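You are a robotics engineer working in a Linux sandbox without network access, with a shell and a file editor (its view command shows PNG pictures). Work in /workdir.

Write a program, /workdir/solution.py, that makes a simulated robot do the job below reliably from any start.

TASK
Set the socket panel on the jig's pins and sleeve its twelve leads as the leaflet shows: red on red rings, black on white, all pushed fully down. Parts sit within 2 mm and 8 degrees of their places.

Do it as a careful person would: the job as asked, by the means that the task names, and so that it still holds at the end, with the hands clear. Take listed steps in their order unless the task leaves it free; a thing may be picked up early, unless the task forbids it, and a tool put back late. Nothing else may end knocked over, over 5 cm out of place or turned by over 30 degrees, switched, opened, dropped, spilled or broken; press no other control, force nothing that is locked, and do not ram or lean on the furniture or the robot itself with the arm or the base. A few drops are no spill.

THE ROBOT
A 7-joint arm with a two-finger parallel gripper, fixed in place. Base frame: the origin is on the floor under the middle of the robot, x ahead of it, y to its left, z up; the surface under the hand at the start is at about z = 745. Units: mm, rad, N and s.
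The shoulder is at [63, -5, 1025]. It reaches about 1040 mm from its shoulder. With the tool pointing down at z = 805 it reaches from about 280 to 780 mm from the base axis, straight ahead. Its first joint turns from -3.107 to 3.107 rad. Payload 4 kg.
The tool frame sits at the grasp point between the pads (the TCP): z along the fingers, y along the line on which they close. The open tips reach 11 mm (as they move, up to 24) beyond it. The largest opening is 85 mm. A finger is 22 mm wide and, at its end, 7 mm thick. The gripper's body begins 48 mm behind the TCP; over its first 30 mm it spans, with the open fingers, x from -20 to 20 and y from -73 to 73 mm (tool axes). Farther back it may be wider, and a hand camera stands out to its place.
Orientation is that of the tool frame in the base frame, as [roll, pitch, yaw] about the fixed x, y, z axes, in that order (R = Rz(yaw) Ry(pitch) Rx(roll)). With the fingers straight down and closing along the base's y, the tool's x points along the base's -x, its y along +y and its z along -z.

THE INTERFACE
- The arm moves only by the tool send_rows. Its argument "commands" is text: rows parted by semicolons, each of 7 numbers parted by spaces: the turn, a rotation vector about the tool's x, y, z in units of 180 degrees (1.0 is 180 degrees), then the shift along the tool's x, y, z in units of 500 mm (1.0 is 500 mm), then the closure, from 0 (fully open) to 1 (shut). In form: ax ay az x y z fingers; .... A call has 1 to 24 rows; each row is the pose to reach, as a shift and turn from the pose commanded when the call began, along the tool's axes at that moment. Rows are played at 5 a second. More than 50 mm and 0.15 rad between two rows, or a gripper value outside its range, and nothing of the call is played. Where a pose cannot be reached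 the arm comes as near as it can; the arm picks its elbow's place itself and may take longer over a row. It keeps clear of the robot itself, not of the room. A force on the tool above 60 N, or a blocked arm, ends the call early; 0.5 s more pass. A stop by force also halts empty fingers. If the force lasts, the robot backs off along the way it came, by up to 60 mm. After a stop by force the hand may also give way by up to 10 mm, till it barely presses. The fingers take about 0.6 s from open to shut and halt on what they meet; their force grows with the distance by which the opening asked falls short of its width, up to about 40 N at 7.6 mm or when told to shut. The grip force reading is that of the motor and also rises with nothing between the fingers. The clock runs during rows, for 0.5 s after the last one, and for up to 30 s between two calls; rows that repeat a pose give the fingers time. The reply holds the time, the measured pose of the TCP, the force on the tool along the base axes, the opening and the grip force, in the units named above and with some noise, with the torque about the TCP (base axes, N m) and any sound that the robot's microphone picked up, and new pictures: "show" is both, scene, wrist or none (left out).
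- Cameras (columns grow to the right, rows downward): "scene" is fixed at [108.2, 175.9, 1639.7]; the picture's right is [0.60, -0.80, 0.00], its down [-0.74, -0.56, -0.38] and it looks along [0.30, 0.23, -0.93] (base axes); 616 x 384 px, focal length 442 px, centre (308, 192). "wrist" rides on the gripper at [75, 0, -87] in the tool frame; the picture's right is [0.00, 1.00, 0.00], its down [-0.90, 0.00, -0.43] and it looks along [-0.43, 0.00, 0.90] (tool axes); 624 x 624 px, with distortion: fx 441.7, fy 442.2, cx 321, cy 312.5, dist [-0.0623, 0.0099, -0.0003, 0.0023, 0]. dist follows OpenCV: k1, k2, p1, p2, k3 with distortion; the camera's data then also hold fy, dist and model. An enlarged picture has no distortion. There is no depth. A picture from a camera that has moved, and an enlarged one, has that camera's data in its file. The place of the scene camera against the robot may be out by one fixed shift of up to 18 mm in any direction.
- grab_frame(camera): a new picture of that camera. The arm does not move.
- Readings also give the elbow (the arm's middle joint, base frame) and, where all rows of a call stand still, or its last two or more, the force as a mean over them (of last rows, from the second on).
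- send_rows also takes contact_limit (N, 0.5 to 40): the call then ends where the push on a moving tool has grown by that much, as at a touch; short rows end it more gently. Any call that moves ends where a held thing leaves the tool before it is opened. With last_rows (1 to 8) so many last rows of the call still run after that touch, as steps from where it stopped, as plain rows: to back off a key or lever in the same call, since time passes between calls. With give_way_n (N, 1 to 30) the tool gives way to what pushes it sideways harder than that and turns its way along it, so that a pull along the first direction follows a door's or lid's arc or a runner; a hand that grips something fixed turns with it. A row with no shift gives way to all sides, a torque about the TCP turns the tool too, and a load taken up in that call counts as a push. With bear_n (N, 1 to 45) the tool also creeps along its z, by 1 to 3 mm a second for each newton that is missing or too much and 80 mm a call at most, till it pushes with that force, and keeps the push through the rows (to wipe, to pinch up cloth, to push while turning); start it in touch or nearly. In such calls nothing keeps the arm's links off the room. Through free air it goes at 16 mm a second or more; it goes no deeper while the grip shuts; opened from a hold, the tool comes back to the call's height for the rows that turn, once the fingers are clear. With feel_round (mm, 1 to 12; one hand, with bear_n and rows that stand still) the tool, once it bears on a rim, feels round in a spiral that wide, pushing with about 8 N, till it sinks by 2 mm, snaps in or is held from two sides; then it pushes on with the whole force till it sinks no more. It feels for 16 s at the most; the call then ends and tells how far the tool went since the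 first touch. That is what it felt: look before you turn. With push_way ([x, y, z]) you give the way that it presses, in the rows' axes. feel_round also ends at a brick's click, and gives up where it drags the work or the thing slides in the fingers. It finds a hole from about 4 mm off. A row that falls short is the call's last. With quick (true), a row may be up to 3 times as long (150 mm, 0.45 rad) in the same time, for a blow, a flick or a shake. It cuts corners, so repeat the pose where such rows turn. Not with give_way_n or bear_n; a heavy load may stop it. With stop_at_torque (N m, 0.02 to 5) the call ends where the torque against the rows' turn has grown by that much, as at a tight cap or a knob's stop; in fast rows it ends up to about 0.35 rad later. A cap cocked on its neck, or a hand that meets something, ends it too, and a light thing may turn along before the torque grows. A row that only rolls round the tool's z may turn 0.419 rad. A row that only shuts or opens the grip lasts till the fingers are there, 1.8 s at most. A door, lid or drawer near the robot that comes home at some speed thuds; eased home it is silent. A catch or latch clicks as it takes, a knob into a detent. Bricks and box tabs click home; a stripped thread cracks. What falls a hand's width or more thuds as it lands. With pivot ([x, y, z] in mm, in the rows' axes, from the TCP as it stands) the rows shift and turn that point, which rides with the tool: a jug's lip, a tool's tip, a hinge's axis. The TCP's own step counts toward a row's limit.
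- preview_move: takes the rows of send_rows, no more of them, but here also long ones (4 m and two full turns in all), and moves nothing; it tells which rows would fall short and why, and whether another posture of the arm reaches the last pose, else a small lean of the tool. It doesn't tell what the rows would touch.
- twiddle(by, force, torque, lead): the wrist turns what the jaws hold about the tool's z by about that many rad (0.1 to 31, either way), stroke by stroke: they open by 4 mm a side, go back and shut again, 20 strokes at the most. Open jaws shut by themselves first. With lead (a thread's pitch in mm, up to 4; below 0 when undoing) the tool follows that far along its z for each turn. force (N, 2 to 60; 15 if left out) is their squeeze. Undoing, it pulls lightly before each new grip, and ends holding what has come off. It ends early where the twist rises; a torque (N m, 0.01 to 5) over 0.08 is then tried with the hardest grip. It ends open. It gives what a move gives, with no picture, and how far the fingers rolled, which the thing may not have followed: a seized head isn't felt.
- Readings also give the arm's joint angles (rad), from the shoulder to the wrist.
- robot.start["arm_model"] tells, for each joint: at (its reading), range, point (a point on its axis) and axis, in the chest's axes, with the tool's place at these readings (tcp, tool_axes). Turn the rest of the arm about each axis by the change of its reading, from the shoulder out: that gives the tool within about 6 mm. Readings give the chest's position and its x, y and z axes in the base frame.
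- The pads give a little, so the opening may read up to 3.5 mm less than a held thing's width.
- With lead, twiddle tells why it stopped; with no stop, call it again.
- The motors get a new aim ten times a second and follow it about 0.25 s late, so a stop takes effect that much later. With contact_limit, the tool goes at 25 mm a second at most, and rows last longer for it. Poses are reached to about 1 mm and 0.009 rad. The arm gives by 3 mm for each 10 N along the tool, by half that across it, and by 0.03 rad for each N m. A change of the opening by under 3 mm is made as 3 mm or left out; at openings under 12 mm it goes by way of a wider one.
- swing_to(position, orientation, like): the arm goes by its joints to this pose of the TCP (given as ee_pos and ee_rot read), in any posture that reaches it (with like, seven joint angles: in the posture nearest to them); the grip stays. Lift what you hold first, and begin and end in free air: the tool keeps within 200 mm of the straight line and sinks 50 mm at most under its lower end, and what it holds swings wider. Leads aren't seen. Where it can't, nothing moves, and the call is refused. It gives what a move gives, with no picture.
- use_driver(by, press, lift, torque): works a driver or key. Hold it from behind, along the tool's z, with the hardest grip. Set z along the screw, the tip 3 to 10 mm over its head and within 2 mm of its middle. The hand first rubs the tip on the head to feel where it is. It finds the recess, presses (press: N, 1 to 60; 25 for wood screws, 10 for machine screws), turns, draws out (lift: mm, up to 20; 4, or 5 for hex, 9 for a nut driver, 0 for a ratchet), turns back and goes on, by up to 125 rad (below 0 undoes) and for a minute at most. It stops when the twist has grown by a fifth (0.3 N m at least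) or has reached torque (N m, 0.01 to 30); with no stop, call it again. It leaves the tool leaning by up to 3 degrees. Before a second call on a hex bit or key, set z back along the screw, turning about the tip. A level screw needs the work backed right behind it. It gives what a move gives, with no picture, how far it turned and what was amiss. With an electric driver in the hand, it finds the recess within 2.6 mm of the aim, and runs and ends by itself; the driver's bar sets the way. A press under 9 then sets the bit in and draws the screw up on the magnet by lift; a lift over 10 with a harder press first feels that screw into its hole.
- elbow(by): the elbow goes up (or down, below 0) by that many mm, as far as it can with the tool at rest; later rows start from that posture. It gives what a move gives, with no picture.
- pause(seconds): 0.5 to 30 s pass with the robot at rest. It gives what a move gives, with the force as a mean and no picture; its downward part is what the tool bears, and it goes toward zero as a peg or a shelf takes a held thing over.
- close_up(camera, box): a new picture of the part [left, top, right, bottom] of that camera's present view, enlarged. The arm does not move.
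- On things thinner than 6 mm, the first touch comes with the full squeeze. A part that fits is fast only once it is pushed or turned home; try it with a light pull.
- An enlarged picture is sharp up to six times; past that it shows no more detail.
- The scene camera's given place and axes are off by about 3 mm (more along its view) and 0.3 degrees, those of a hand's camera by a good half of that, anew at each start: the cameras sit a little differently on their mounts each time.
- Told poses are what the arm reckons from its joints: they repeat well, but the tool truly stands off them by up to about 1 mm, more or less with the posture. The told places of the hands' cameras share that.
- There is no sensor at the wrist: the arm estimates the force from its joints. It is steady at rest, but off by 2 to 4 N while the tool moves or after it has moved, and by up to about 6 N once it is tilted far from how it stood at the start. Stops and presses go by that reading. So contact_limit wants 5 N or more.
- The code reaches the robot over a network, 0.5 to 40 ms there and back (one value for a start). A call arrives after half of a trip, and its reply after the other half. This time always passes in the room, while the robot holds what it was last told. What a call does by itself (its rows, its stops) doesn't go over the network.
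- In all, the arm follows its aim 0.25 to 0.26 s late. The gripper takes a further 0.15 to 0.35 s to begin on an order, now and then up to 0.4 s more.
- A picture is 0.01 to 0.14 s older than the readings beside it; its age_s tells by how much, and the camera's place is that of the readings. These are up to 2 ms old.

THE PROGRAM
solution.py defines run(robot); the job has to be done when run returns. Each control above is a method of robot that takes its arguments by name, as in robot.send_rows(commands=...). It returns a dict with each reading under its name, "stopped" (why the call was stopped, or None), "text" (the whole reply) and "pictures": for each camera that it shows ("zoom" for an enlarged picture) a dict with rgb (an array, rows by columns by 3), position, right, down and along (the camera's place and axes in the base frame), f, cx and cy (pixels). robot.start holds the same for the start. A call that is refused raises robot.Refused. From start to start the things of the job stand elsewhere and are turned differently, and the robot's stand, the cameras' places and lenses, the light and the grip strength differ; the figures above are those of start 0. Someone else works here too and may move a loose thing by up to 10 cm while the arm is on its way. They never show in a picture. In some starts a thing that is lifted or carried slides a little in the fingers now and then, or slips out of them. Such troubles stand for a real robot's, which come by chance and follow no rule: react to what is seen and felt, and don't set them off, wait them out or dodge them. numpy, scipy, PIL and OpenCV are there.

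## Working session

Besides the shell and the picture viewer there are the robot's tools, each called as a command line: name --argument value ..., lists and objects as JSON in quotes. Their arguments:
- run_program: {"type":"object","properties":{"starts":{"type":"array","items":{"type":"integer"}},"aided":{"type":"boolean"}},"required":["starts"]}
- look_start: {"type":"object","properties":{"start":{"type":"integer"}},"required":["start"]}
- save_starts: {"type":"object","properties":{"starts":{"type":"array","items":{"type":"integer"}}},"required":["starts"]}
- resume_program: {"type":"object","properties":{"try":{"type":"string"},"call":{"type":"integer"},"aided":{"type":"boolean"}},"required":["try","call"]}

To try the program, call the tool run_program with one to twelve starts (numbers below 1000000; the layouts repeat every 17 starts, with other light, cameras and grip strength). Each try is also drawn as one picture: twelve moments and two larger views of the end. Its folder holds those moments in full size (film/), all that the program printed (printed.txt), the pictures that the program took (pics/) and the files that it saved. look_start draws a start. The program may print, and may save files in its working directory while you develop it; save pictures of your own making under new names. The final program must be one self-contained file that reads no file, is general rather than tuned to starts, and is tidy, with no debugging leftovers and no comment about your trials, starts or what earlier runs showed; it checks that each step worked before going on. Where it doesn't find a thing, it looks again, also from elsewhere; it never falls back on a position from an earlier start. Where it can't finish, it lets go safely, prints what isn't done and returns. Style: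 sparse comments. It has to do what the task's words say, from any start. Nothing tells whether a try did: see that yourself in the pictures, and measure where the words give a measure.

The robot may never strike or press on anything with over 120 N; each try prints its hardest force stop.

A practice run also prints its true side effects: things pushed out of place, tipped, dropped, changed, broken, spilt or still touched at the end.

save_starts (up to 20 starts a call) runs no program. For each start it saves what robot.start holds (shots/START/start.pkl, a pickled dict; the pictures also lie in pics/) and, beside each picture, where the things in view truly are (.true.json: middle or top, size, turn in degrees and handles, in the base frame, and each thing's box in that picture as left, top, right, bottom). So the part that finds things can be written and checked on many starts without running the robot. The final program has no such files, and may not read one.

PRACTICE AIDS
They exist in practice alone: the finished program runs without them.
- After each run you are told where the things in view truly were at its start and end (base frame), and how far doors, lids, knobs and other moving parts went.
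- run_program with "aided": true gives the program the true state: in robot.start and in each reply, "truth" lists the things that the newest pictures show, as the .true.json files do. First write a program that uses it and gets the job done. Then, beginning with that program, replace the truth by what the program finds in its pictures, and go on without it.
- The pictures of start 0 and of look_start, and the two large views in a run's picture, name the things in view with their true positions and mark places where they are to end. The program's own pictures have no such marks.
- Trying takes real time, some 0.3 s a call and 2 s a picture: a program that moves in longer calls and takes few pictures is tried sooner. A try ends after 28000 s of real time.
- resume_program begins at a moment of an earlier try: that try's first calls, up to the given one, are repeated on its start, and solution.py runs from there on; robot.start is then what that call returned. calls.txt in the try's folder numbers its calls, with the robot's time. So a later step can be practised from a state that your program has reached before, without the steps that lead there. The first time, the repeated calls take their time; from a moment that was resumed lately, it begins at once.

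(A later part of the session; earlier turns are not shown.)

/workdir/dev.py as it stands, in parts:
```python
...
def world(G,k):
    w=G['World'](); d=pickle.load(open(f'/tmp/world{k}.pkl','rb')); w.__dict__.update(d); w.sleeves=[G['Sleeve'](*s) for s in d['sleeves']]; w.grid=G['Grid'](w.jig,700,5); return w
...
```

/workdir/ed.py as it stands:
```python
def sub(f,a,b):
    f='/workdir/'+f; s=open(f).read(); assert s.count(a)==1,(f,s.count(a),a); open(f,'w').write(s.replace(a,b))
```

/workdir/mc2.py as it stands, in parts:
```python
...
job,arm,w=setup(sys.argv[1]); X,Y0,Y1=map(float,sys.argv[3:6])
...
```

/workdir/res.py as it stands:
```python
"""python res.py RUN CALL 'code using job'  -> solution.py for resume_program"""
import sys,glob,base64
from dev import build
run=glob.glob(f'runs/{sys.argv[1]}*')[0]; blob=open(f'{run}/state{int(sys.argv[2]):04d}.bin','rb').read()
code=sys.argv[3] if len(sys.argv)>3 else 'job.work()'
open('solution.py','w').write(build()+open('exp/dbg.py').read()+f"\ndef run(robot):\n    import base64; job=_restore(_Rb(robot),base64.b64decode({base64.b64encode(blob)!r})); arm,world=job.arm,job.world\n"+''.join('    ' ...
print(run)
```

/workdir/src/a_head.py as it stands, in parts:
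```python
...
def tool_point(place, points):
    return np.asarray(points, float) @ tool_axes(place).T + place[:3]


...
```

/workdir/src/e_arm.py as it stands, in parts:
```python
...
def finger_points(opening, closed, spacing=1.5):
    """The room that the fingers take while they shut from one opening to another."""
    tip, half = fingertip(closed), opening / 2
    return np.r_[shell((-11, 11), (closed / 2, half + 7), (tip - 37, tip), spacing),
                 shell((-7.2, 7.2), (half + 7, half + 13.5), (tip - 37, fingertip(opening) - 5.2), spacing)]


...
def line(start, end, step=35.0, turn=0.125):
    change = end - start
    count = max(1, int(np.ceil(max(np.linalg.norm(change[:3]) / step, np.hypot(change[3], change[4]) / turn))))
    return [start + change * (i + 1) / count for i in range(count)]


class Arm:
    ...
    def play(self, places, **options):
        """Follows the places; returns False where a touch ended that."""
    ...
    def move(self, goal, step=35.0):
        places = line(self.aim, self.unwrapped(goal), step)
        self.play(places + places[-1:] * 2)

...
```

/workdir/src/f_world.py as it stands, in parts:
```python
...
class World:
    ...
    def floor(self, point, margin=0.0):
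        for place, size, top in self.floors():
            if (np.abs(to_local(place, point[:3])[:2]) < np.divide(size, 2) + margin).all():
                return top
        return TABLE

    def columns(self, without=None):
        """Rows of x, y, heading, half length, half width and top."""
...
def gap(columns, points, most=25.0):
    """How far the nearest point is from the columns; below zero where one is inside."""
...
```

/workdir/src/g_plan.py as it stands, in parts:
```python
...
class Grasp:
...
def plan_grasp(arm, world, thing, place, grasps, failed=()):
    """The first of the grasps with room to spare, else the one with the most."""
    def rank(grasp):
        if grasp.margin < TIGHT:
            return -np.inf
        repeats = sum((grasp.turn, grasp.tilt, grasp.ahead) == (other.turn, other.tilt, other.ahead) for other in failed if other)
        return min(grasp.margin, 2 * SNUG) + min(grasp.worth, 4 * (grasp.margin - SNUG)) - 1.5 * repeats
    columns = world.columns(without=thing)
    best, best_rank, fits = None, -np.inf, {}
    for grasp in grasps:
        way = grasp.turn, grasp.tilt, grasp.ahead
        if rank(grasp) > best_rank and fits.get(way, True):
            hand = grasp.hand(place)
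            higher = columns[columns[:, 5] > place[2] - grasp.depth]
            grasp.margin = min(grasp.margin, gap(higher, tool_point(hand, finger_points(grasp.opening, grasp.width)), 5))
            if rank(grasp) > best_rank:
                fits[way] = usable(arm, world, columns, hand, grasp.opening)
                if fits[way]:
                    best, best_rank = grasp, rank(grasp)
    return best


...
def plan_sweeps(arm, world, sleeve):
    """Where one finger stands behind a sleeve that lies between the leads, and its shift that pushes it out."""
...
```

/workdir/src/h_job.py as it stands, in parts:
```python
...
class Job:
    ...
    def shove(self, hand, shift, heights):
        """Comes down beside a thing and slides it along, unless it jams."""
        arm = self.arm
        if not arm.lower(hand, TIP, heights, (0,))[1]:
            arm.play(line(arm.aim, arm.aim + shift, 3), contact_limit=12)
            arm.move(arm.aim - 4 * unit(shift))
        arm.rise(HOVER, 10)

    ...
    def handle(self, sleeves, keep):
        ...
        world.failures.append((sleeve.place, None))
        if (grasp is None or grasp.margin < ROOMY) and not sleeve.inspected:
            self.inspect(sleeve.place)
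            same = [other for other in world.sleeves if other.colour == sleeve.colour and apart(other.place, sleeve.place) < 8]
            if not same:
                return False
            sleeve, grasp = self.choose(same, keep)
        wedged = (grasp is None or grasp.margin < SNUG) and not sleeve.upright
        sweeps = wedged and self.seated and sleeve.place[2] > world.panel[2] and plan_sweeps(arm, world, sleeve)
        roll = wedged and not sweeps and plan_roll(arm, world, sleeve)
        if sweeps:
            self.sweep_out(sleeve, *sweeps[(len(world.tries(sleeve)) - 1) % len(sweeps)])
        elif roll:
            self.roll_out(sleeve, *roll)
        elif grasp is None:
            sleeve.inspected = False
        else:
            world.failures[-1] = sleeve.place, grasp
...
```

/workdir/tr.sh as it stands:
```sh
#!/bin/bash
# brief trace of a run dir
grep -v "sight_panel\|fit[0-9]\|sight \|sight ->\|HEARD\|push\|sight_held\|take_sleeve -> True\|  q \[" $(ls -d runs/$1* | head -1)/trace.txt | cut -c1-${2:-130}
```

```bash
cd /workdir; ./tr.sh 058_start309 150 | grep -v "lower ->\|stand_clear\|survey\|Trouble: test\|check_leads$" | cut -c1-135 | head -150
```

```text
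DROP
  check_leads -> [0, 1, 2, 3, 4, 5, 6, 7, 8, 9, 10] [1, 4, 6, 9]
[710s #447] inspect [430.3, 427.79, 775.34, 2.59, 0.0]
[723s #450] inspect [501.56, 381.17, 775.34, 2.73, 0.0]
[727s #453] take_sleeve black[499.9, 382.2, 775.5, 2.7] G(turn-66 t8 a1 s-1.3 o26.6 m1.4)
[747s #465] lay_down
[760s #472] inspect [462.09, 410.66, 770.0, 5.5, 0.0]
[766s #476] sweep_out black[501.3, 370.4, 775.9, 2.0] [513.54, 416.07, 792.12, 8.64, 0.0] [17.12, -17.08, 0.0, 0.0, 0.0]
 [787s #486] inspect [509.89, 361.89, 775.91, 2.03, 0.0]
[792s #490] sweep_out black[511.1, 355.9, 775.6, 1.9] [470.19, 348.31, 791.79, 5.5, 0.0] [4.87, -4.87, 0.0, 0.0, 0.0]
 [814s #501] inspect [513.49, 353.48, 775.57, 1.89, 0.0]
[821s #506] take_sleeve black[522.2, 355.2, 775.3, 1.5] G(turn270 t0 a9 s0 o29.0 m2.5)
[842s #518] lay_down
[853s #525] inspect [462.09, 410.66, 770.0, 5.5, 0.0]
[860s #529] take_sleeve black[421.6, 311.7, 748.5, 1.5] G(turn0 t-30 a6.5 s0 o16.0 m4.5)
DROP
  check_leads -> [0, 1, 2, 3, 4, 5, 6, 7, 8, 9] [1, 4, 6, 9]
[913s #563] inspect [485.51, 410.21, 775.3, 2.5, 0.0]
[927s #566] take_sleeve black[465.1, 387.4, 775.8, 0.3] G(turn258 t0 a-4.5 s0 o30.0 m1.9)
[952s #579] lay_down
[963s #586] inspect [462.09, 410.66, 770.0, 5.5, 0.0]
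[972s #591] take_sleeve black[402.1, 310.7, 748.5, 0.3] G(turn0 t-30 a6.5 s0 o16.0 m4.5)
DROP
  check_leads -> [0, 1, 2, 3, 4, 5, 6, 7, 8, 9] [1, 4, 6, 9]
[1028s #625] inspect [421.6, 452.49, 775.16, 0.69, 0.0]
[1041s #628] sweep_out black[420.2, 452.9, 776.2, 0.7] [413.54, 492.48, 792.38, 10.21, 0.0] [-14.98, -15.02, 0.0, 0.0, 0.0]
 [1053s #633] inspect [412.69, 445.41, 776.16, 0.68, 0.0]
[1061s #638] sweep_out black[420.0, 452.9, 776.4, 0.7] [380.23, 459.58, 792.61, 7.07, 0.0] [16.12, 16.16, 0.0, 0.0, 0.0]
 [1082s #648] inspect [428.04, 460.97, 776.4, 0.67, 0.0]
[1087s #652] take_sleeve black[435.7, 467.2, 776.2, 0.8] G(turn0 t0 a12 s0 o16.0 m4.5)
[1106s #664] lay_down
[1117s #671] inspect [462.09, 410.66, 770.0, 5.5, 0.0]
[1122s #675] search black
 [1134s #684] inspect [364.5, 390.33, 748.5, 0.78, 0.0]
[1145s #687] take_sleeve black[362.3, 390.1, 748.5, 0.8] G(turn0 t-30 a6.5 s0 o16.0 m4.5)
DROP
  check_leads -> [0, 1, 2, 3, 4, 5, 6, 7, 8, 9] [1, 4, 6, 9]
[1196s #720] inspect [462.09, 410.66, 770.0, 5.5, 0.0]
[1208s #723] search black
 [1219s #732] inspect [396.3, 356.8, 755.0, 0.0, 1.57]
[1231s #735] take_sleeve black^[393.5, 355.8, 755.0, 0.0] G(turn0 t0 a0 s0 o16.0 m4.5)
[1254s #748] lay_down
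[1266s #755] take_sleeve black[402.1, 350.7, 748.5, 0.0] G(turn180 t-30 a6.5 s0 o16.0 m4.5)
  take_sleeve -> False w 15.9
[1275s #759] inspect [402.09, 350.66, 748.5, 0.0, 0.0]
[1281s #763] take_sleeve black[394.7, 350.1, 748.5, 0.1] G(turn180 t-30 a6.5 s0 o16.0 m4.5)
DROP
  check_leads -> [0, 1, 2, 3, 4, 5, 6, 7, 8, 9] [1, 4, 6, 9]
[1341s #797] inspect [485.56, 410.24, 775.59, 2.63, 0.0]
[1355s #800] sweep_out black[459.6, 415.5, 775.9, 2.2] [469.8, 458.74, 792.12, 5.5, 0.0] [60.21, -60.01, 0.0, 0.0, 0.0]
 [1376s #810] inspect [489.71, 385.45, 775.91, 2.25, 0.0]
[1384s #815] sweep_out black[460.2, 415.5, 775.9, 2.2] [448.46, 370.8, 792.09, 8.64, 0.0] [-54.51, 54.51, 0.0, 0.0, 0.0]
 [1409s #826] inspect [432.9, 442.73, 775.87, 2.24, 0.0]
[1414s #830] sweep_out black[436.6, 447.6, 776.3, 2.0] [475.46, 453.21, 792.48, 8.64, 0.0] [-26.76, 26.71, 0.0, 0.0, 0.0]
 [1435s #840] inspect [423.19, 461.0, 776.27, 2.02, 0.0]
[1440s #844] take_sleeve black[434.2, 450.7, 776.3, 2.1] G(turn235 t8 a1 s1.3 o25.9 m1.2)
[1462s #856] lay_down
[1478s #864] inspect [462.09, 410.66, 770.0, 5.5, 0.0]
[1483s #868] sweep_out black[428.7, 456.2, 776.1, 1.3] [409.94, 407.79, 792.31, 8.64, 0.0] [-19.19, 19.08, 0.0, 0.0, 0.0]
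 [1504s #878] inspect [419.14, 465.72, 776.1, 1.28, 0.0]
[1509s #882] take_sleeve black[396.0, 455.6, 776.2, 0.3] G(turn114 t0 a4.5 s0 o30.1 m3.2)
[1531s #894] lay_down
[1541s #901] sweep_out black[428.8, 460.7, 776.2, 1.1] [397.61, 457.37, 792.46, 5.5, 0.0] [97.9, -97.41, 0.0, 0.0, 0.0]
 [1572s #914] inspect [477.71, 412.02, 776.24, 1.14, 0.0]
[1580s #919] take_sleeve black[446.3, 453.9, 775.8, 1.8] G(turn-55 t8 a1 s-1.3 o25.9 m1.4)
  take_sleeve -> False w 25.5
[1588s #923] inspect [446.27, 453.88, 775.81, 1.81, 0.0]
[1594s #927] inspect [462.09, 410.66, 770.0, 5.5, 0.0]
[1596s #930] search black
 [1608s #939] inspect [448.59, 450.0, 776.01, 1.82, 0.0]
 [1619s #942] inspect [365.46, 390.78, 748.5, 0.3, 0.0]
[1624s #945] take_sleeve black[363.4, 391.0, 748.5, 0.3] G(turn0 t-30 a6.5 s0 o16.0 m4.5)
DROP
  check_leads -> [0, 1, 2, 3, 4, 5, 6, 7, 8, 9] [1, 4, 6, 9]
[1685s #981] inspect [429.63, 426.85, 775.32, 2.59, 0.0]
[1702s #984] take_sleeve black[436.6, 453.7, 776.0, 1.9] G(turn235 t8 a1 s0 o25.9 m1.9)
[1726s #997] lay_down
[1736s #1004] inspect [462.09, 410.66, 770.0, 5.5, 0.0]
[1744s #1009] take_sleeve black[436.2, 453.8, 776.1, 1.9] G(turn235 t8 a1 s0 o29.4 m1.7)
  take_sleeve -> False w 30.0
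[1770s #1023] inspect [436.17, 453.81, 776.1, 1.89, 0.0]
[1777s #1028] take_sleeve black[432.3, 465.9, 776.2, 1.5] G(turn90 t0 a7 s0 o29.0 m2.4)
  take_sleeve -> False w 28.9
[1785s #1032] inspect [432.32, 465.93, 776.15, 1.52, 0.0]
[1792s #1036] take_sleeve black[432.5, 466.0, 776.1, 1.5] G(turn270 t0 a-7 s0 o29.0 m2.4)
[1813s #1048] lay_down
[1824s #1055] inspect [462.09, 410.66, 770.0, 5.5, 0.0]
[1831s #1059] take_sleeve black[362.1, 370.7, 748.5, 1.5] G(turn0 t-30 a6.5 s0 o16.0 m4.5)
DROP
  check_leads -> [0, 1, 2, 3, 4, 5, 6, 8, 9] [1, 4, 6, 9]
[1884s #1093] inspect [448.9, 434.64, 775.36, 2.86, 0.0]
[1897s #1096] sweep_out black[447.8, 434.2, 776.0, 2.9] [454.95, 474.38, 792.23, 5.5, 0.0] [74.96, -74.84, 0.0, 0.0, 0.0]
 [1927s #1108] inspect [485.28, 396.76, 776.01, 2.91, 0.0]
[1935s #1113] sweep_out black[455.4, 412.7, 776.1, 2.4] [498.71, 392.75, 792.27, 10.21, 0.0] [-12.99, -12.96, 0.0, 0.0, 0.0]
 [1962s #1124] inspect [448.87, 406.24, 776.05, 2.36, 0.0]
[1972s #1129] take_sleeve black[448.8, 408.3, 776.3, 1.4] G(turn90 t0 a7 s0 o25.5 m2.0)
[1993s #1141] lay_down
[2004s #1148] inspect [462.09, 410.66, 770.0, 5.5, 0.0]
[2010s #1152] take_sleeve black[362.1, 350.7, 748.5, 1.4] G(turn0 t-30 a6.5 s0 o16.0 m4.5)
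DROP
  check_leads -> [0, 1, 2, 3, 4, 5, 6, 8, 9] [1, 4, 6, 9]
[2062s #1186] inspect [501.9, 377.11, 775.4, -0.07, 0.0]
[2073s #1189] take_sleeve black[500.7, 377.1, 775.5, -0.0] G(turn0 t0 a12 s-1.3 o12.5 m1.4)
[2094s #1201] lay_down
[2105s #1208] inspect [462.09, 410.66, 770.0, 5.5, 0.0]
[2111s #1212] take_sleeve black[442.6, 311.1, 748.5, -0.0] G(turn0 t-30 a6.5 s0 o16.0 m4.5)
DROP
  check_leads -> [0, 1, 2, 3, 4, 5, 6, 8, 9] [1, 4, 6, 9]
[2164s #1246] inspect [439.51, 427.01, 775.48, 2.81, 0.0]
[2176s #1249] sweep_out black[437.9, 427.4, 776.2, 2.9] [395.84, 439.37, 792.43, 7.07, 0.0] [19.8, 19.83, 0.0, 0.0, 0.0]
 [2197s #1259] inspect [447.81, 437.3, 776.21, 2.91, 0.0]
[2202s #1263] take_sleeve black[446.0, 445.0, 776.4, 0.1] G(turn90 t0 a7 s0 o25.5 m2.5)
[2220s #1275] lay_down
[2231s #1282] inspect [462.09, 410.66, 770.0, 5.5, 0.0]
[2234s #1286] take_sleeve black[362.1, 370.7, 748.5, 0.1] G(turn0 t-30 a6.5 s0 o16.0 m4.5)
DROP
  check_leads -> [0, 1, 2, 3, 4, 5, 6, 8, 9] [1, 4, 6, 9]
[2293s #1320] inspect [458.34, 399.5, 775.45, 0.63, 0.0]
[2304s #1323] take_sleeve black[456.6, 399.3, 776.2, 0.6] G(turn246 t8 a-3 s0 o26.6 m1.9)
[2329s #1336] lay_down
   STOP send_rows stopped in row 4: the held thing left the tool; the commanded pose is now the measured one
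Trouble: the arm was stopped: stopped in row 4: the held thing left the tool; the commanded pose is now the measured one
  check_leads -> [0, 1, 2, 3, 4, 5, 6, 8, 9] [1, 4, 6, 9]
[2356s #1355] inspect [484.38, 410.74, 775.42, 2.52, 0.0]
[2368s #1358] inspect [462.09, 410.66, 770.0, 5.5, 0.0]
[2371s #1361] take_sleeve black[294.3, 385.4, 748.5, 0.1] G(turn0 t-30 a6.5 s0 o16.0 m4.5)
[2393s #1374] mount 7 black
[2415s #1388] take_sleeve black[412.1, 348.9, 748.5, 1.8] G(turn0 t-30 a6.5 s0 o16.0 m4.5)
[2436s #1401] mount 10 black
[2456s #1414] search black
 [2471s #1425] inspect [393.84, 369.0, 748.5, 2.07, 0.0]
[2482s #1428] take_sleeve black[392.1, 369.2, 748.5, 2.0] G(turn180 t-30 a6.5 s0 o16.0 m4.5)
[2505s #1441] mount 11 black
[2527s #1454] press 0
[2542s #1464] press 2
[2555s #1475] press 3
[2566s #1484] press 5
[2576s #1493] press 7
[2588s #1503] press 8
[2600s #1513] press 10
[2614s #1524] press 11
  check_leads -> [0, 1, 2, 3, 4, 5, 6, 7, 8, 9, 10, 11] [0, 1, 2, 3, 4, 5, 6, 7, 8, 9, 10, 11]
```

```bash
cd /workdir; grep -A7 "\] sweep_out" runs/058_start309/trace.txt | grep "sweep_out\|lower\|sight ->\|fit" | grep -v "ring\|white" | cut -c1-110 | paste - - - 2>/dev/null | head -0; awk '/\] sweep_out/{printf "\n%s %s %s %s %s %s %s|", $1,$2,$4,$5,$6,$7,$8; on=1; next} on&&/fit/{printf " %s %s", $1,$3} on&&/lower/{printf " %s", $0} /inspect/{on=0}' runs/058_start309/trace.txt; echo; grep "take_sleeve ->" runs/058_start309/trace.txt | awk '{printf "%s %s; ", $3,$5}'
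```

```text
[766s #476] black[501.3, 370.4, 775.9, 2.0] [513.54,| fit9 0.95  lower -> h 0.18 False off -0.41 0.02 w 64.8
[792s #490] black[511.1, 355.9, 775.6, 1.9] [470.19,| fit12 0.80  lower -> h 0.51 False off 0.20 0.34 w 64.8
[1041s #628] black[420.2, 452.9, 776.2, 0.7] [413.54,| fit29 0.41
[1061s #638] black[420.0, 452.9, 776.4, 0.7] [380.23,| fit32 0.71  lower -> h 0.09 False off 0.37 -0.20 w 64.4
[1355s #800] black[459.6, 415.5, 775.9, 2.2] [469.8,| fit53 0.77  lower -> h 17.38 True off -0.45 0.40 w 64.4
[1384s #815] black[460.2, 415.5, 775.9, 2.2] [448.46,| fit56 0.77  lower -> h -0.49 False off -0.32 0.01 w 64.4
[1414s #830] black[436.6, 447.6, 776.3, 2.0] [475.46,| fit59 0.51  lower -> h 0.12 False off -0.22 0.22 w 64.4
[1483s #868] black[428.7, 456.2, 776.1, 1.3] [409.94,| fit65 0.61  lower -> h 0.19 False off 0.13 -0.72 w 64.4
[1541s #901] black[428.8, 460.7, 776.2, 1.1] [397.61,| fit69 0.89  lower -> h -1.06 False off -0.05 0.08 w 64.8
[1897s #1096] black[447.8, 434.2, 776.0, 2.9] [454.95,| fit101 0.82  lower -> h 0.27 False off 0.47 -0.02 w 64.4
[1935s #1113] black[455.4, 412.7, 776.1, 2.4] [498.71,| fit104 0.88  lower -> h 0.13 False off 0.00 -0.00 w 64.4
[2176s #1249] black[437.9, 427.4, 776.2, 2.9] [395.84,| fit121 0.85  lower -> h -0.22 False off 0.56 -0.22 w 64.4
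True 6.7; True 20.0; True 6.7; True 20.7; True 6.7; True 6.7; True 6.7; True 7.0; False 15.9; True 6.7; True 6.7; True 20.7; False 25.5; True 6.7; True 20.4; False 30.0; False 28.9; True 20.0; True 6.7; True 20.0; True 6.7; True 6.7; True 6.7; True 20.0; True 6.7; True 20.7; True 6.7; True 6.7; True 6.7; 
```

```bash
cd /workdir; python - <<'E'
from ed import sub
sub('src/g_plan.py','''            grasp.margin = min(grasp.margin, gap(higher, tool_point(hand, finger_points(grasp.opening, grasp.width)), 5))
''','''            grasp.margin = min(grasp.margin, gap(higher, tool_point(hand, finger_points(grasp.opening, grasp.width)), 5))
            if rank(grasp) > best_rank:  # the thing may turn, and the fingers then shut on what stands between them
                grasp.margin = min(grasp.margin, gap(tall, tool_point(hand, finger_points(grasp.opening, 0)), 5))
''')
sub('src/g_plan.py','''    best, best_rank, fits = None, -np.inf, {}
''','''    tall = columns[columns[:, 5] > place[2] + 15]
    best, best_rank, fits = None, -np.inf, {}
''')
sub('src/h_job.py','''            arm.play(line(arm.aim, arm.aim + shift, 3), contact_limit=12)
            arm.move(arm.aim - 4''','''            arm.play(line(arm.aim, arm.aim + shift, 2.5), contact_limit=8)
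            arm.move(arm.aim - 4''')
sub('src/h_job.py','''        sweeps = wedged and self.seated and sleeve.place[2] > world.panel[2] and plan_sweeps(arm, world, sleeve)
''','''        on_panel = self.seated and sleeve.place[2] > world.panel[2] and world.floor(sleeve.place, 5) == world.panel[2]
        if on_panel:  # working between the leads may loosen their sleeves
            self.pressed.clear()
        sweeps = wedged and on_panel and plan_sweeps(arm, world, sleeve)
''')
E
python mc2.py 050_start231 150 113 -41 41 /tmp/mca.png & python mc2.py 051_start309 150 90 -25 25 /tmp/mcb.png; wait; python res.py 051_start309 426 "$(sed 's/SEED/2/; s/COUNT/10/' exp/aisle.txt)"
```

```text
[('ok', 61), ('sweep', 50)] max time 3.6046950817108154
[('ok', 154), ('sweep', 33)] max time 3.8567795753479004
runs/051_start309
```

resume_program --try "051_start309" --call 426

```text
start 309: the program ran to its end; ended at 6068 s after 2894 calls; force stops 0; side effects: none; picture: runs/059_start309/film.png
truly, at the start (base frame, mm): twelve-up socket panel middle [382.0, 601.0, 763.0], turned 129.0 degrees; long black sleeve middle [246.0, 687.0, 749.0], turned 29.0 degrees; long black sleeve middle [350.0, 340.0, 749.0], turned -84.0 degrees; long black sleeve middle [269.0, 427.0, 748.0], turned 162.0 degrees; long black sleeve middle [273.0, 352.0, 749.0], turned -172.0 degrees; long black sleeve middle [297.0, 488.0, 758.0], turned 33.0 degrees; long black sleeve middle [209.0, 448.0, 749.0], turned -37.0 degrees; long black sleeve middle [363.0, 301.0, 749.0], turned 5.0 degrees; long black sleeve middle [486.0, 538.0, 749.0], turned -30.0 degrees; long red sleeve middle [756.0, 189.0, 749.0], turned -162.0 degrees; long red sleeve middle [530.0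, 480.0, 749.0], turned 113.0 degrees; long red sleeve middle [663.0, 381.0, 749.0], turned -95.0 degrees; long red sleeve middle [361.0, 250.0, 749.0], turned 7.0 degrees
truly, at the end (base frame, mm): twelve-up socket panel middle [461.0, 412.0, 779.0], turned -45.0 degrees; long black sleeve middle [406.0, 449.0, 784.0], turned -47.0 degrees; long black sleeve middle [498.0, 357.0, 784.0], turned -128.0 degrees; long black sleeve middle [461.0, 430.0, 784.0], turned 137.0 degrees; long black sleeve middle [461.0, 393.0, 784.0], turned -53.0 degrees; long black sleeve middle [443.0, 412.0, 784.0], turned -7.0 degrees; long black sleeve middle [443.0, 449.0, 784.0], turned 49.0 degrees; long black sleeve middle [498.0, 394.0, 784.0], turned -135.0 degrees; long black sleeve middle [564.0, 497.0, 748.0], turned 46.0 degrees; long red sleeve middle [479.0, 412.0, 783.0], turned -32.0 degrees; long red sleeve middle [424.0, 467.0, 783.0], turned -44.0 degrees; long red sleeve middle [479.0, 375.0, 783.0], turned 135.0 degrees; long red sleeve middle [424.0, 430.0, 783.0], turned -69.0 degrees; leaflet middle [550.0, 655.0, 878.0], turned -46.0 degrees
RES drop [-26.  -1.] -22 692
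RES drop [-34.  -3.] 144 940
RES drop [17.  0.] 99 1155
RES drop [-7.  1.] -163 1234
Trouble: no black sleeve could be taken
RES drop [15.  3.] -69 3466
RES drop [-12.  -2.] 169 3681
RES drop [1. 2.] -36 3840
RES drop [-20.   3.] -146 4300
RES drop [-33.   2.] -70 5013
Trouble: no black sleeve could be taken
Trouble: no black sleeve could be taken
Trouble: no black sleeve could be taken
Trouble: no black sleeve could be taken
Not done: 1 leads are bare and 7 sleeves are not pushed home.
```

```bash
cd /workdir; ./tr.sh 059_start309 150 | grep -v "lower ->\|stand_clear\|survey\|Trouble: test\|check_leads$" | cut -c1-125 | awk '{k=$3 $4; gsub(/[0-9.]+/,"",k); print}' | sed -n 1,110p
```

```text
DROP
  check_leads -> [0, 1, 2, 3, 4, 5, 6, 7, 8, 9, 10] [1, 4, 6, 9]
[718s #448] inspect [442.96, 428.38, 775.28, 1.51, 0.0]
[732s #451] sweep_out black[441.3, 428.2, 776.0, 1.5] [453.14, 384.15, 792.21, 7.07, 0.0] [17.69, 17.64, 0.0, 0.0, 0.0]
 [754s #461] inspect [450.18, 437.0, 776.0, 1.53, 0.0]
[759s #465] sweep_out black[456.7, 444.3, 775.9, 1.7] [419.36, 439.64, 792.13, 5.5, 0.0] [76.22, -76.44, 0.0, 0.0, 0.0]
 [791s #477] inspect [494.8, 406.05, 775.91, 1.71, 0.0]
[799s #482] inspect [462.09, 410.66, 770.0, 5.5, 0.0]
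[802s #485] press 1
[822s #500] press 4
[839s #514] press 6
[856s #528] press 9
[872s #542] take_sleeve black[507.9, 469.7, 748.5, 0.1] G(turn0 t0 a0 s0 o16.0 m4.5)
[891s #554] lay_down
[903s #561] take_sleeve black[402.1, 350.7, 748.5, 0.1] G(turn180 t-30 a6.5 s0 o16.0 m4.5)
DROP
  check_leads -> [0, 1, 2, 3, 4, 5, 6, 7, 8, 9, 10] [1, 4, 6, 9]
[965s #596] inspect [434.38, 437.46, 775.15, 1.88, 0.0]
[978s #599] sweep_out black[433.1, 437.4, 776.0, 1.8] [423.78, 394.93, 792.25, 8.64, 0.0] [-30.55, 30.55, 0.0, 0.0, 0.0]
 [1000s #609] inspect [417.83, 452.67, 776.04, 1.85, 0.0]
[1005s #613] take_sleeve black[404.3, 467.5, 776.1, 1.9] G(turn0 t0 a16 s0 o16.0 m3.9)
[1025s #625] lay_down
[1035s #632] inspect [462.09, 410.66, 770.0, 5.5, 0.0]
[1040s #636] press 1
[1060s #651] press 4
[1076s #665] press 6
[1094s #679] press 9
[1110s #693] take_sleeve black[198.7, 363.2, 748.5, 2.3] G(turn0 t-30 a6.5 s0 o16.0 m4.5)
  take_sleeve -> False w 15.9
[1116s #697] inspect [198.7, 363.2, 748.5, 2.31, 0.0]
[1120s #701] take_sleeve black[402.8, 351.0, 748.5, 1.9] G(turn180 t-30 a6.5 s0 o16.0 m4.5)
DROP
  check_leads -> [0, 1, 2, 3, 4, 5, 6, 7, 8, 9, 10] [1, 4, 6, 9]
[1183s #736] inspect [484.82, 410.73, 775.39, 2.56, 0.0]
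[1195s #739] inspect [462.09, 410.66, 770.0, 5.5, 0.0]
[1198s #742] inspect [457.55, 330.8, 748.5, 1.59, 0.0]
[1201s #745] take_sleeve black[457.4, 330.5, 748.5, 1.6] G(turn180 t-30 a6.5 s-1.3 o12.5 m1.4)
DROP
  check_leads -> [0, 1, 2, 3, 4, 5, 6, 7, 8, 9, 10] [1, 4, 6, 9]
[1258s #779] inspect [455.66, 419.42, 775.38, 2.69, 0.0]
[1274s #782] sweep_out black[453.6, 419.0, 776.0, 2.7] [498.37, 430.5, 792.19, 8.64, 0.0] [-50.17, 50.01, 0.0, 0.0, 0.0]
 [1296s #792] inspect [428.51, 444.0, 775.98, 2.66, 0.0]
[1301s #796] sweep_out black[437.7, 428.6, 776.4, 2.8] [396.83, 420.85, 792.59, 5.5, 0.0] [77.33, -77.15, 0.0, 0.0, 0.0]
 [1332s #808] inspect [476.39, 390.01, 776.38, 2.84, 0.0]
[1340s #813] sweep_out black[449.2, 413.0, 776.1, 2.0] [442.49, 372.99, 792.28, 8.64, 0.0] [-50.15, 50.12, 0.0, 0.0, 0.0]
 [1365s #824] inspect [424.09, 438.1, 776.06, 2.02, 0.0]
[1370s #828] sweep_out black[441.5, 419.4, 776.2, 2.7] [436.73, 381.23, 792.39, 8.64, 0.0] [-43.64, 43.65, 0.0, 0.0, 0.0]
 [1391s #838] inspect [419.72, 441.23, 776.18, 2.7, 0.0]
[1396s #842] sweep_out black[435.1, 422.6, 776.3, 2.7] [431.77, 385.89, 792.49, 8.64, 0.0] [-38.84, 38.79, 0.0, 0.0, 0.0]
 [1416s #852] inspect [415.68, 442.0, 776.28, 2.71, 0.0]
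[1421s #856] sweep_out black[435.1, 422.7, 776.3, 2.7] [476.54, 408.69, 792.51, 10.21, 0.0] [-8.03, -8.05, 0.0, 0.0, 0.0]
 [1447s #867] inspect [431.04, 418.69, 776.29, 2.67, 0.0]
[1458s #872] sweep_out black[434.7, 422.3, 776.2, 2.7] [393.26, 436.47, 792.41, 10.21, 0.0] [23.36, 23.4, 0.0, 0.0, 0.0]
 [1483s #883] inspect [446.37, 434.03, 776.2, 2.65, 0.0]
[1491s #888] sweep_out black[451.8, 439.5, 776.1, 2.3] [435.44, 479.37, 792.29, 10.21, 0.0] [-24.22, -24.24, 0.0, 0.0, 0.0]
 [1516s #899] inspect [439.68, 427.37, 776.08, 2.34, 0.0]
[1525s #904] sweep_out black[434.9, 419.0, 776.3, 3.0] [389.93, 432.86, 792.49, 7.07, 0.0] [24.97, 25.06, 0.0, 0.0, 0.0]
 [1547s #914] inspect [447.38, 431.57, 776.27, 3.03, 0.0]
[1552s #918] sweep_out black[452.1, 439.2, 776.3, 2.4] [412.17, 455.51, 792.51, 7.07, 0.0] [6.96, 6.96, 0.0, 0.0, 0.0]
 [1572s #928] inspect [455.53, 442.65, 776.29, 2.37, 0.0]
[1576s #932] sweep_out black[453.6, 440.7, 776.0, 2.3] [416.68, 436.6, 792.17, 5.5, 0.0] [75.7, -75.76, 0.0, 0.0, 0.0]
 [1600s #943] inspect [491.48, 402.82, 775.95, 2.29, 0.0]
[1607s #948] sweep_out black[450.2, 443.5, 775.7, 2.5] [494.29, 424.39, 791.92, 10.2, 0.0] [-25.78, -25.51, 0.0, 0.0, 0.0]
 [1621s #953] inspect [437.28, 430.79, 775.7, 2.49, 0.0]
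[1632s #958] sweep_out black[454.2, 440.1, 775.9, 2.3] [438.39, 480.44, 792.12, 10.21, 0.0] [-25.92, -25.73, 0.0, 0.0, 0.0]
 [1655s #969] inspect [441.2, 427.25, 775.9, 2.28, 0.0]
[1663s #974] sweep_out black[452.3, 438.2, 776.0, 2.4] [412.06, 454.2, 792.23, 7.07, 0.0] [6.63, 6.64, 0.0, 0.0, 0.0]
 [1684s #984] inspect [455.58, 441.56, 776.02, 2.42, 0.0]
[1689s #988] sweep_out black[454.1, 440.5, 776.0, 2.3] [470.0, 400.28, 792.26, 7.07, 0.0] [5.27, 5.28, 0.0, 0.0, 0.0]
 [1709s #998] inspect [456.72, 443.19, 776.05, 2.28, 0.0]
[1714s #1002] inspect [462.09, 410.66, 770.0, 5.5, 0.0]
[1717s #1005] press 1
[1732s #1015] press 4
[1749s #1029] press 6
[1767s #1044] press 9
[1784s #1058] sweep_out black[457.2, 444.0, 776.0, 2.5] [497.65, 428.35, 792.25, 10.21, 0.0] [-29.1, -29.25, 0.0, 0.0, 0.0]
 [1808s #1069] inspect [442.66, 429.39, 776.04, 2.45, 0.0]
[1819s #1074] sweep_out black[453.3, 440.6, 776.2, 2.3] [416.31, 436.39, 792.42, 5.5, 0.0] [75.79, -75.71, 0.0, 0.0, 0.0]
 [1843s #1085] inspect [491.19, 402.73, 776.21, 2.29, 0.0]
[1850s #1090] sweep_out black[454.6, 439.9, 775.8, 2.3] [438.8, 480.13, 791.99, 10.21, 0.0] [-26.17, -26.01, 0.0, 0.0, 0.0]
 [1875s #1101] inspect [441.56, 426.85, 775.78, 2.29, 0.0]
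[1883s #1106] sweep_out black[453.7, 440.2, 776.1, 2.3] [437.66, 480.44, 792.33, 13.35, 0.0] [-26.05, -26.11, 0.0, 0.0, 0.0]
 [1891s #1110] inspect [440.64, 427.18, 776.11, 2.29, 0.0]
[1896s #1114] sweep_out black[457.9, 435.4, 776.1, 2.3] [420.85, 431.1, 792.29, 8.64, 0.0] [71.37, -71.11, 0.0, 0.0, 0.0]
 [1904s #1118] inspect [493.54, 399.83, 776.07, 2.3, 0.0]
[1910s #1122] sweep_out black[449.5, 443.4, 775.8, 2.5] [493.92, 424.76, 791.99, 10.21, 0.0] [-25.74, -25.76, 0.0, 0.0, 0.0]
 [1924s #1127] inspect [436.63, 430.52, 775.77, 2.53, 0.0]
[1934s #1132] sweep_out black[449.1, 445.0, 776.1, 2.3] [469.48, 400.62, 792.34, 7.07, 0.0] [4.77, 4.79, 0.0, 0.0, 0.0]
 [1943s #1136] inspect [451.49, 447.36, 776.12, 2.31, 0.0]
[1948s #1140] inspect [341.35, 492.9, 748.5, 0.78, 0.0]
[1954s #1143] inspect [453.89, 439.91, 776.13, 2.28, 0.0]
[1958s #1146] sweep_out black[453.9, 440.1, 775.9, 2.3] [416.84, 435.86, 792.14, 5.5, 0.0] [75.7, -75.74, 0.0, 0.0, 0.0]
 [1982s #1157] inspect [491.7, 402.19, 775.93, 2.3, 0.0]
[1990s #1162] sweep_out black[450.0, 443.6, 775.8, 2.5] [494.3, 424.76, 792.02, 10.21, 0.0] [-25.79, -25.63, 0.0, 0.0, 0.0]
 [2004s #1167] inspect [437.07, 430.75, 775.81, 2.53, 0.0]
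[2015s #1172] sweep_out black[454.2, 440.3, 775.9, 2.3] [438.31, 480.51, 792.11, 10.21, 0.0] [-26.16, -26.0, 0.0, 0.0, 0.0]
 [2039s #1183] inspect [441.14, 427.3, 775.89, 2.3, 0.0]
[2047s #1188] sweep_out black[457.9, 435.5, 776.3, 2.3] [431.89, 437.41, 792.49, 7.07, 0.0] [5.35, 5.36, 0.0, 0.0, 0.0]
 [2056s #1192] inspect [460.61, 438.19, 776.28, 2.3, 0.0]
[2061s #1196] sweep_out black[453.7, 440.3, 776.0, 2.3] [469.76, 400.13, 792.21, 7.07, 0.0] [5.04, 5.05, 0.0, 0.0, 0.0]
 [2080s #1206] inspect [456.23, 442.81, 776.0, 2.3, 0.0]
[2085s #1210] sweep_out black[457.3, 443.8, 775.9, 2.5] [497.68, 428.02, 792.09, 10.21, 0.0] [-29.12, -29.08, 0.0, 0.0, 0.0]
 [2111s #1221] inspect [442.72, 429.25, 775.87, 2.45, 0.0]
[2122s #1226] sweep_out black[457.8, 435.4, 776.1, 2.3] [430.96, 437.97, 792.27, 10.21, 0.0] [5.38, 5.38, 0.0, 0.0, 0.0]
 [2133s #1231] inspect [460.47, 438.1, 776.05, 2.29, 0.0]
[2142s #1236] sweep_out black[458.3, 434.2, 776.2, 2.2] [421.63, 430.64, 792.37, 5.5, 0.0] [70.39, -70.42, 0.0, 0.0, 0.0]
 [2172s #1248] inspect [493.48, 399.04, 776.16, 2.23, 0.0]
[2180s #1253] sweep_out black[454.0, 439.5, 775.6, 2.3] [437.92, 479.63, 791.8, 10.21, 0.0] [-25.99, -26.0, 0.0, 0.0, 0.0]
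 [2203s #1264] inspect [441.05, 426.54, 775.59, 2.31, 0.0]
[2211s #1269] sweep_out black[456.4, 434.5, 775.9, 2.4] [454.37, 460.49, 792.11, 10.21, 0.0] [-24.66, -24.68, 0.0, 0.0, 0.0]
```

```bash
cd /workdir && wc -l src/*.py && ls runs | tail -8 && tail -40 runs/059_start309/trace.txt | cut -c1-220
```

```text
   92 src/a_head.py
  124 src/b_see.py
   92 src/c_fit.py
  206 src/d_find.py
  246 src/e_arm.py
  166 src/f_world.py
  274 src/g_plan.py
  629 src/h_job.py
 1829 total
052_start309
053_start236
054_start236
055_start309
056_start236
057_start236
058_start309
059_start309
   fit575 white 0.44 [460.34, 412.1, 770.0, 5.5, 0.0] moved [-1.76, 1.45, 0.0, 0.0, 0.0]
   fit576 ring 1.00 [460.89, 413.19, 772.43, 5.5, 0.0] moved [0.01, 0.0, 0.04, -0.0, 0.0]
[5979s #3277] inspect [563.72, 498.52, 748.5, 2.34, 0.0]
   q [0.11, 1.3, -1.44, 1.19, 1.18, 1.12, 0.22] planned [0.6, 0.87, -0.0, 1.21, -0.46, 0.83, 1.15]
   fit577 white 0.36 [462.71, 409.23, 770.0, 5.48, 0.0] moved [0.62, -1.42, 0.0, -0.02, 0.0]
[5983s #3280] inspect [563.38, 371.0, 748.5, 2.36, 0.0]
   fit578 white 0.49 [459.15, 411.65, 770.0, 5.5, 0.0] moved [-2.94, 0.99, 0.0, 0.0, 0.0]
[5992s #3283] inspect [420.5, 513.72, 748.5, 2.37, 0.0]
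   fit579 white 0.53 [461.97, 413.2, 770.0, 5.5, 0.0] moved [-0.13, 2.54, 0.0, 0.01, 0.0]
[5997s #3286] inspect [563.63, 498.41, 748.5, 2.36, 0.0]
   q [0.12, 1.29, -1.43, 1.19, 1.17, 1.11, 0.22] planned [0.6, 0.87, -0.0, 1.21, -0.46, 0.83, 1.15]
   fit580 white 0.43 [463.11, 408.12, 770.0, 5.49, 0.0] moved [1.01, -2.53, 0.0, -0.01, 0.0]
[6003s #3289] inspect [563.58, 371.13, 748.5, 2.36, 0.0]
   fit581 white 0.51 [459.39, 411.45, 770.0, 5.5, 0.0] moved [-2.71, 0.8, 0.0, 0.0, 0.0]
[6013s #3292] inspect [421.43, 513.21, 748.5, 2.36, 0.0]
   fit582 white 0.48 [461.59, 413.16, 770.0, 5.5, 0.0] moved [-0.5, 2.51, 0.0, 0.0, 0.0]
[6018s #3295] inspect [564.03, 498.21, 748.5, 2.36, 0.0]
   q [0.12, 1.29, -1.41, 1.18, 1.15, 1.11, 0.23] planned [0.6, 0.87, 0.0, 1.21, -0.46, 0.83, 1.15]
   fit583 white 0.40 [463.13, 408.91, 770.0, 5.48, 0.0] moved [1.04, -1.75, 0.0, -0.02, 0.0]
[6024s #3298] inspect [528.65, 405.7, 748.5, 2.36, 0.0]
   fit584 white 0.48 [459.24, 411.46, 770.0, 5.5, 0.0] moved [-2.85, 0.8, 0.0, 0.01, 0.0]
   fit585 ring 0.99 [460.54, 412.82, 772.36, 5.5, 0.0] moved [-0.01, -0.0, -0.07, 0.0, 0.0]
[6032s #3301] inspect [421.3, 513.03, 748.5, 2.35, 0.0]
   fit586 white 0.51 [462.02, 413.0, 770.0, 5.5, 0.0] moved [-0.07, 2.34, 0.0, 0.0, 0.0]
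[6037s #3304] take_sleeve black[371.1, 534.0, 758.5, 2.0] G(turn180 t-30 a6.5 s0 o16.0 m4.5)
   q [0.27, 1.09, -1.08, 1.48, 0.68, 0.73, -2.51] planned [0.8, 0.79, -0.0, 1.51, -0.73, 0.76, -1.46]
 [6047s #3308] sight black[371.1, 534.0, 758.5, 2.0]
    fit587 black 0.31 [371.4, 528.91, 758.5, 2.33, 0.0] moved [0.04, 0.21, 0.0, 0.07, 0.0]
  take_sleeve -> False w 16.3
[6047s #3309] inspect [371.11, 534.01, 758.5, 1.96, 0.0]
   fit588 white 0.60 [460.15, 411.41, 770.0, 5.49, 0.0] moved [-1.94, 0.75, 0.0, -0.01, 0.0]
[6056s #3314] inspect [454.64, 456.75, 760.5, 2.38, 0.0]
   q [-0.02, 1.22, -1.46, 1.62, 1.22, 1.01, 0.0] planned [0.64, 0.67, 0.0, 1.64, -0.59, 0.64, 1.36]
   fit589 white 0.37 [461.64, 413.05, 770.0, 5.5, 0.0] moved [-0.45, 2.39, 0.0, -0.0, 0.0]
   fit590 ring 1.00 [460.96, 413.19, 772.64, 5.5, 0.0] moved [-0.02, 0.05, 0.28, 0.0, 0.0]
[6064s #3317] inspect [563.1, 498.03, 748.5, 2.36, 0.0]
   q [0.11, 1.3, -1.43, 1.19, 1.17, 1.12, 0.23] planned [0.6, 0.87, -0.0, 1.22, -0.46, 0.82, 1.15]
   fit591 white 0.45 [462.95, 408.02, 770.0, 5.49, 0.0] moved [0.86, -2.64, 0.0, -0.01, 0.0]
Trouble: no black sleeve could be taken
Not done: 1 leads are bare and 7 sleeves are not pushed home.
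```

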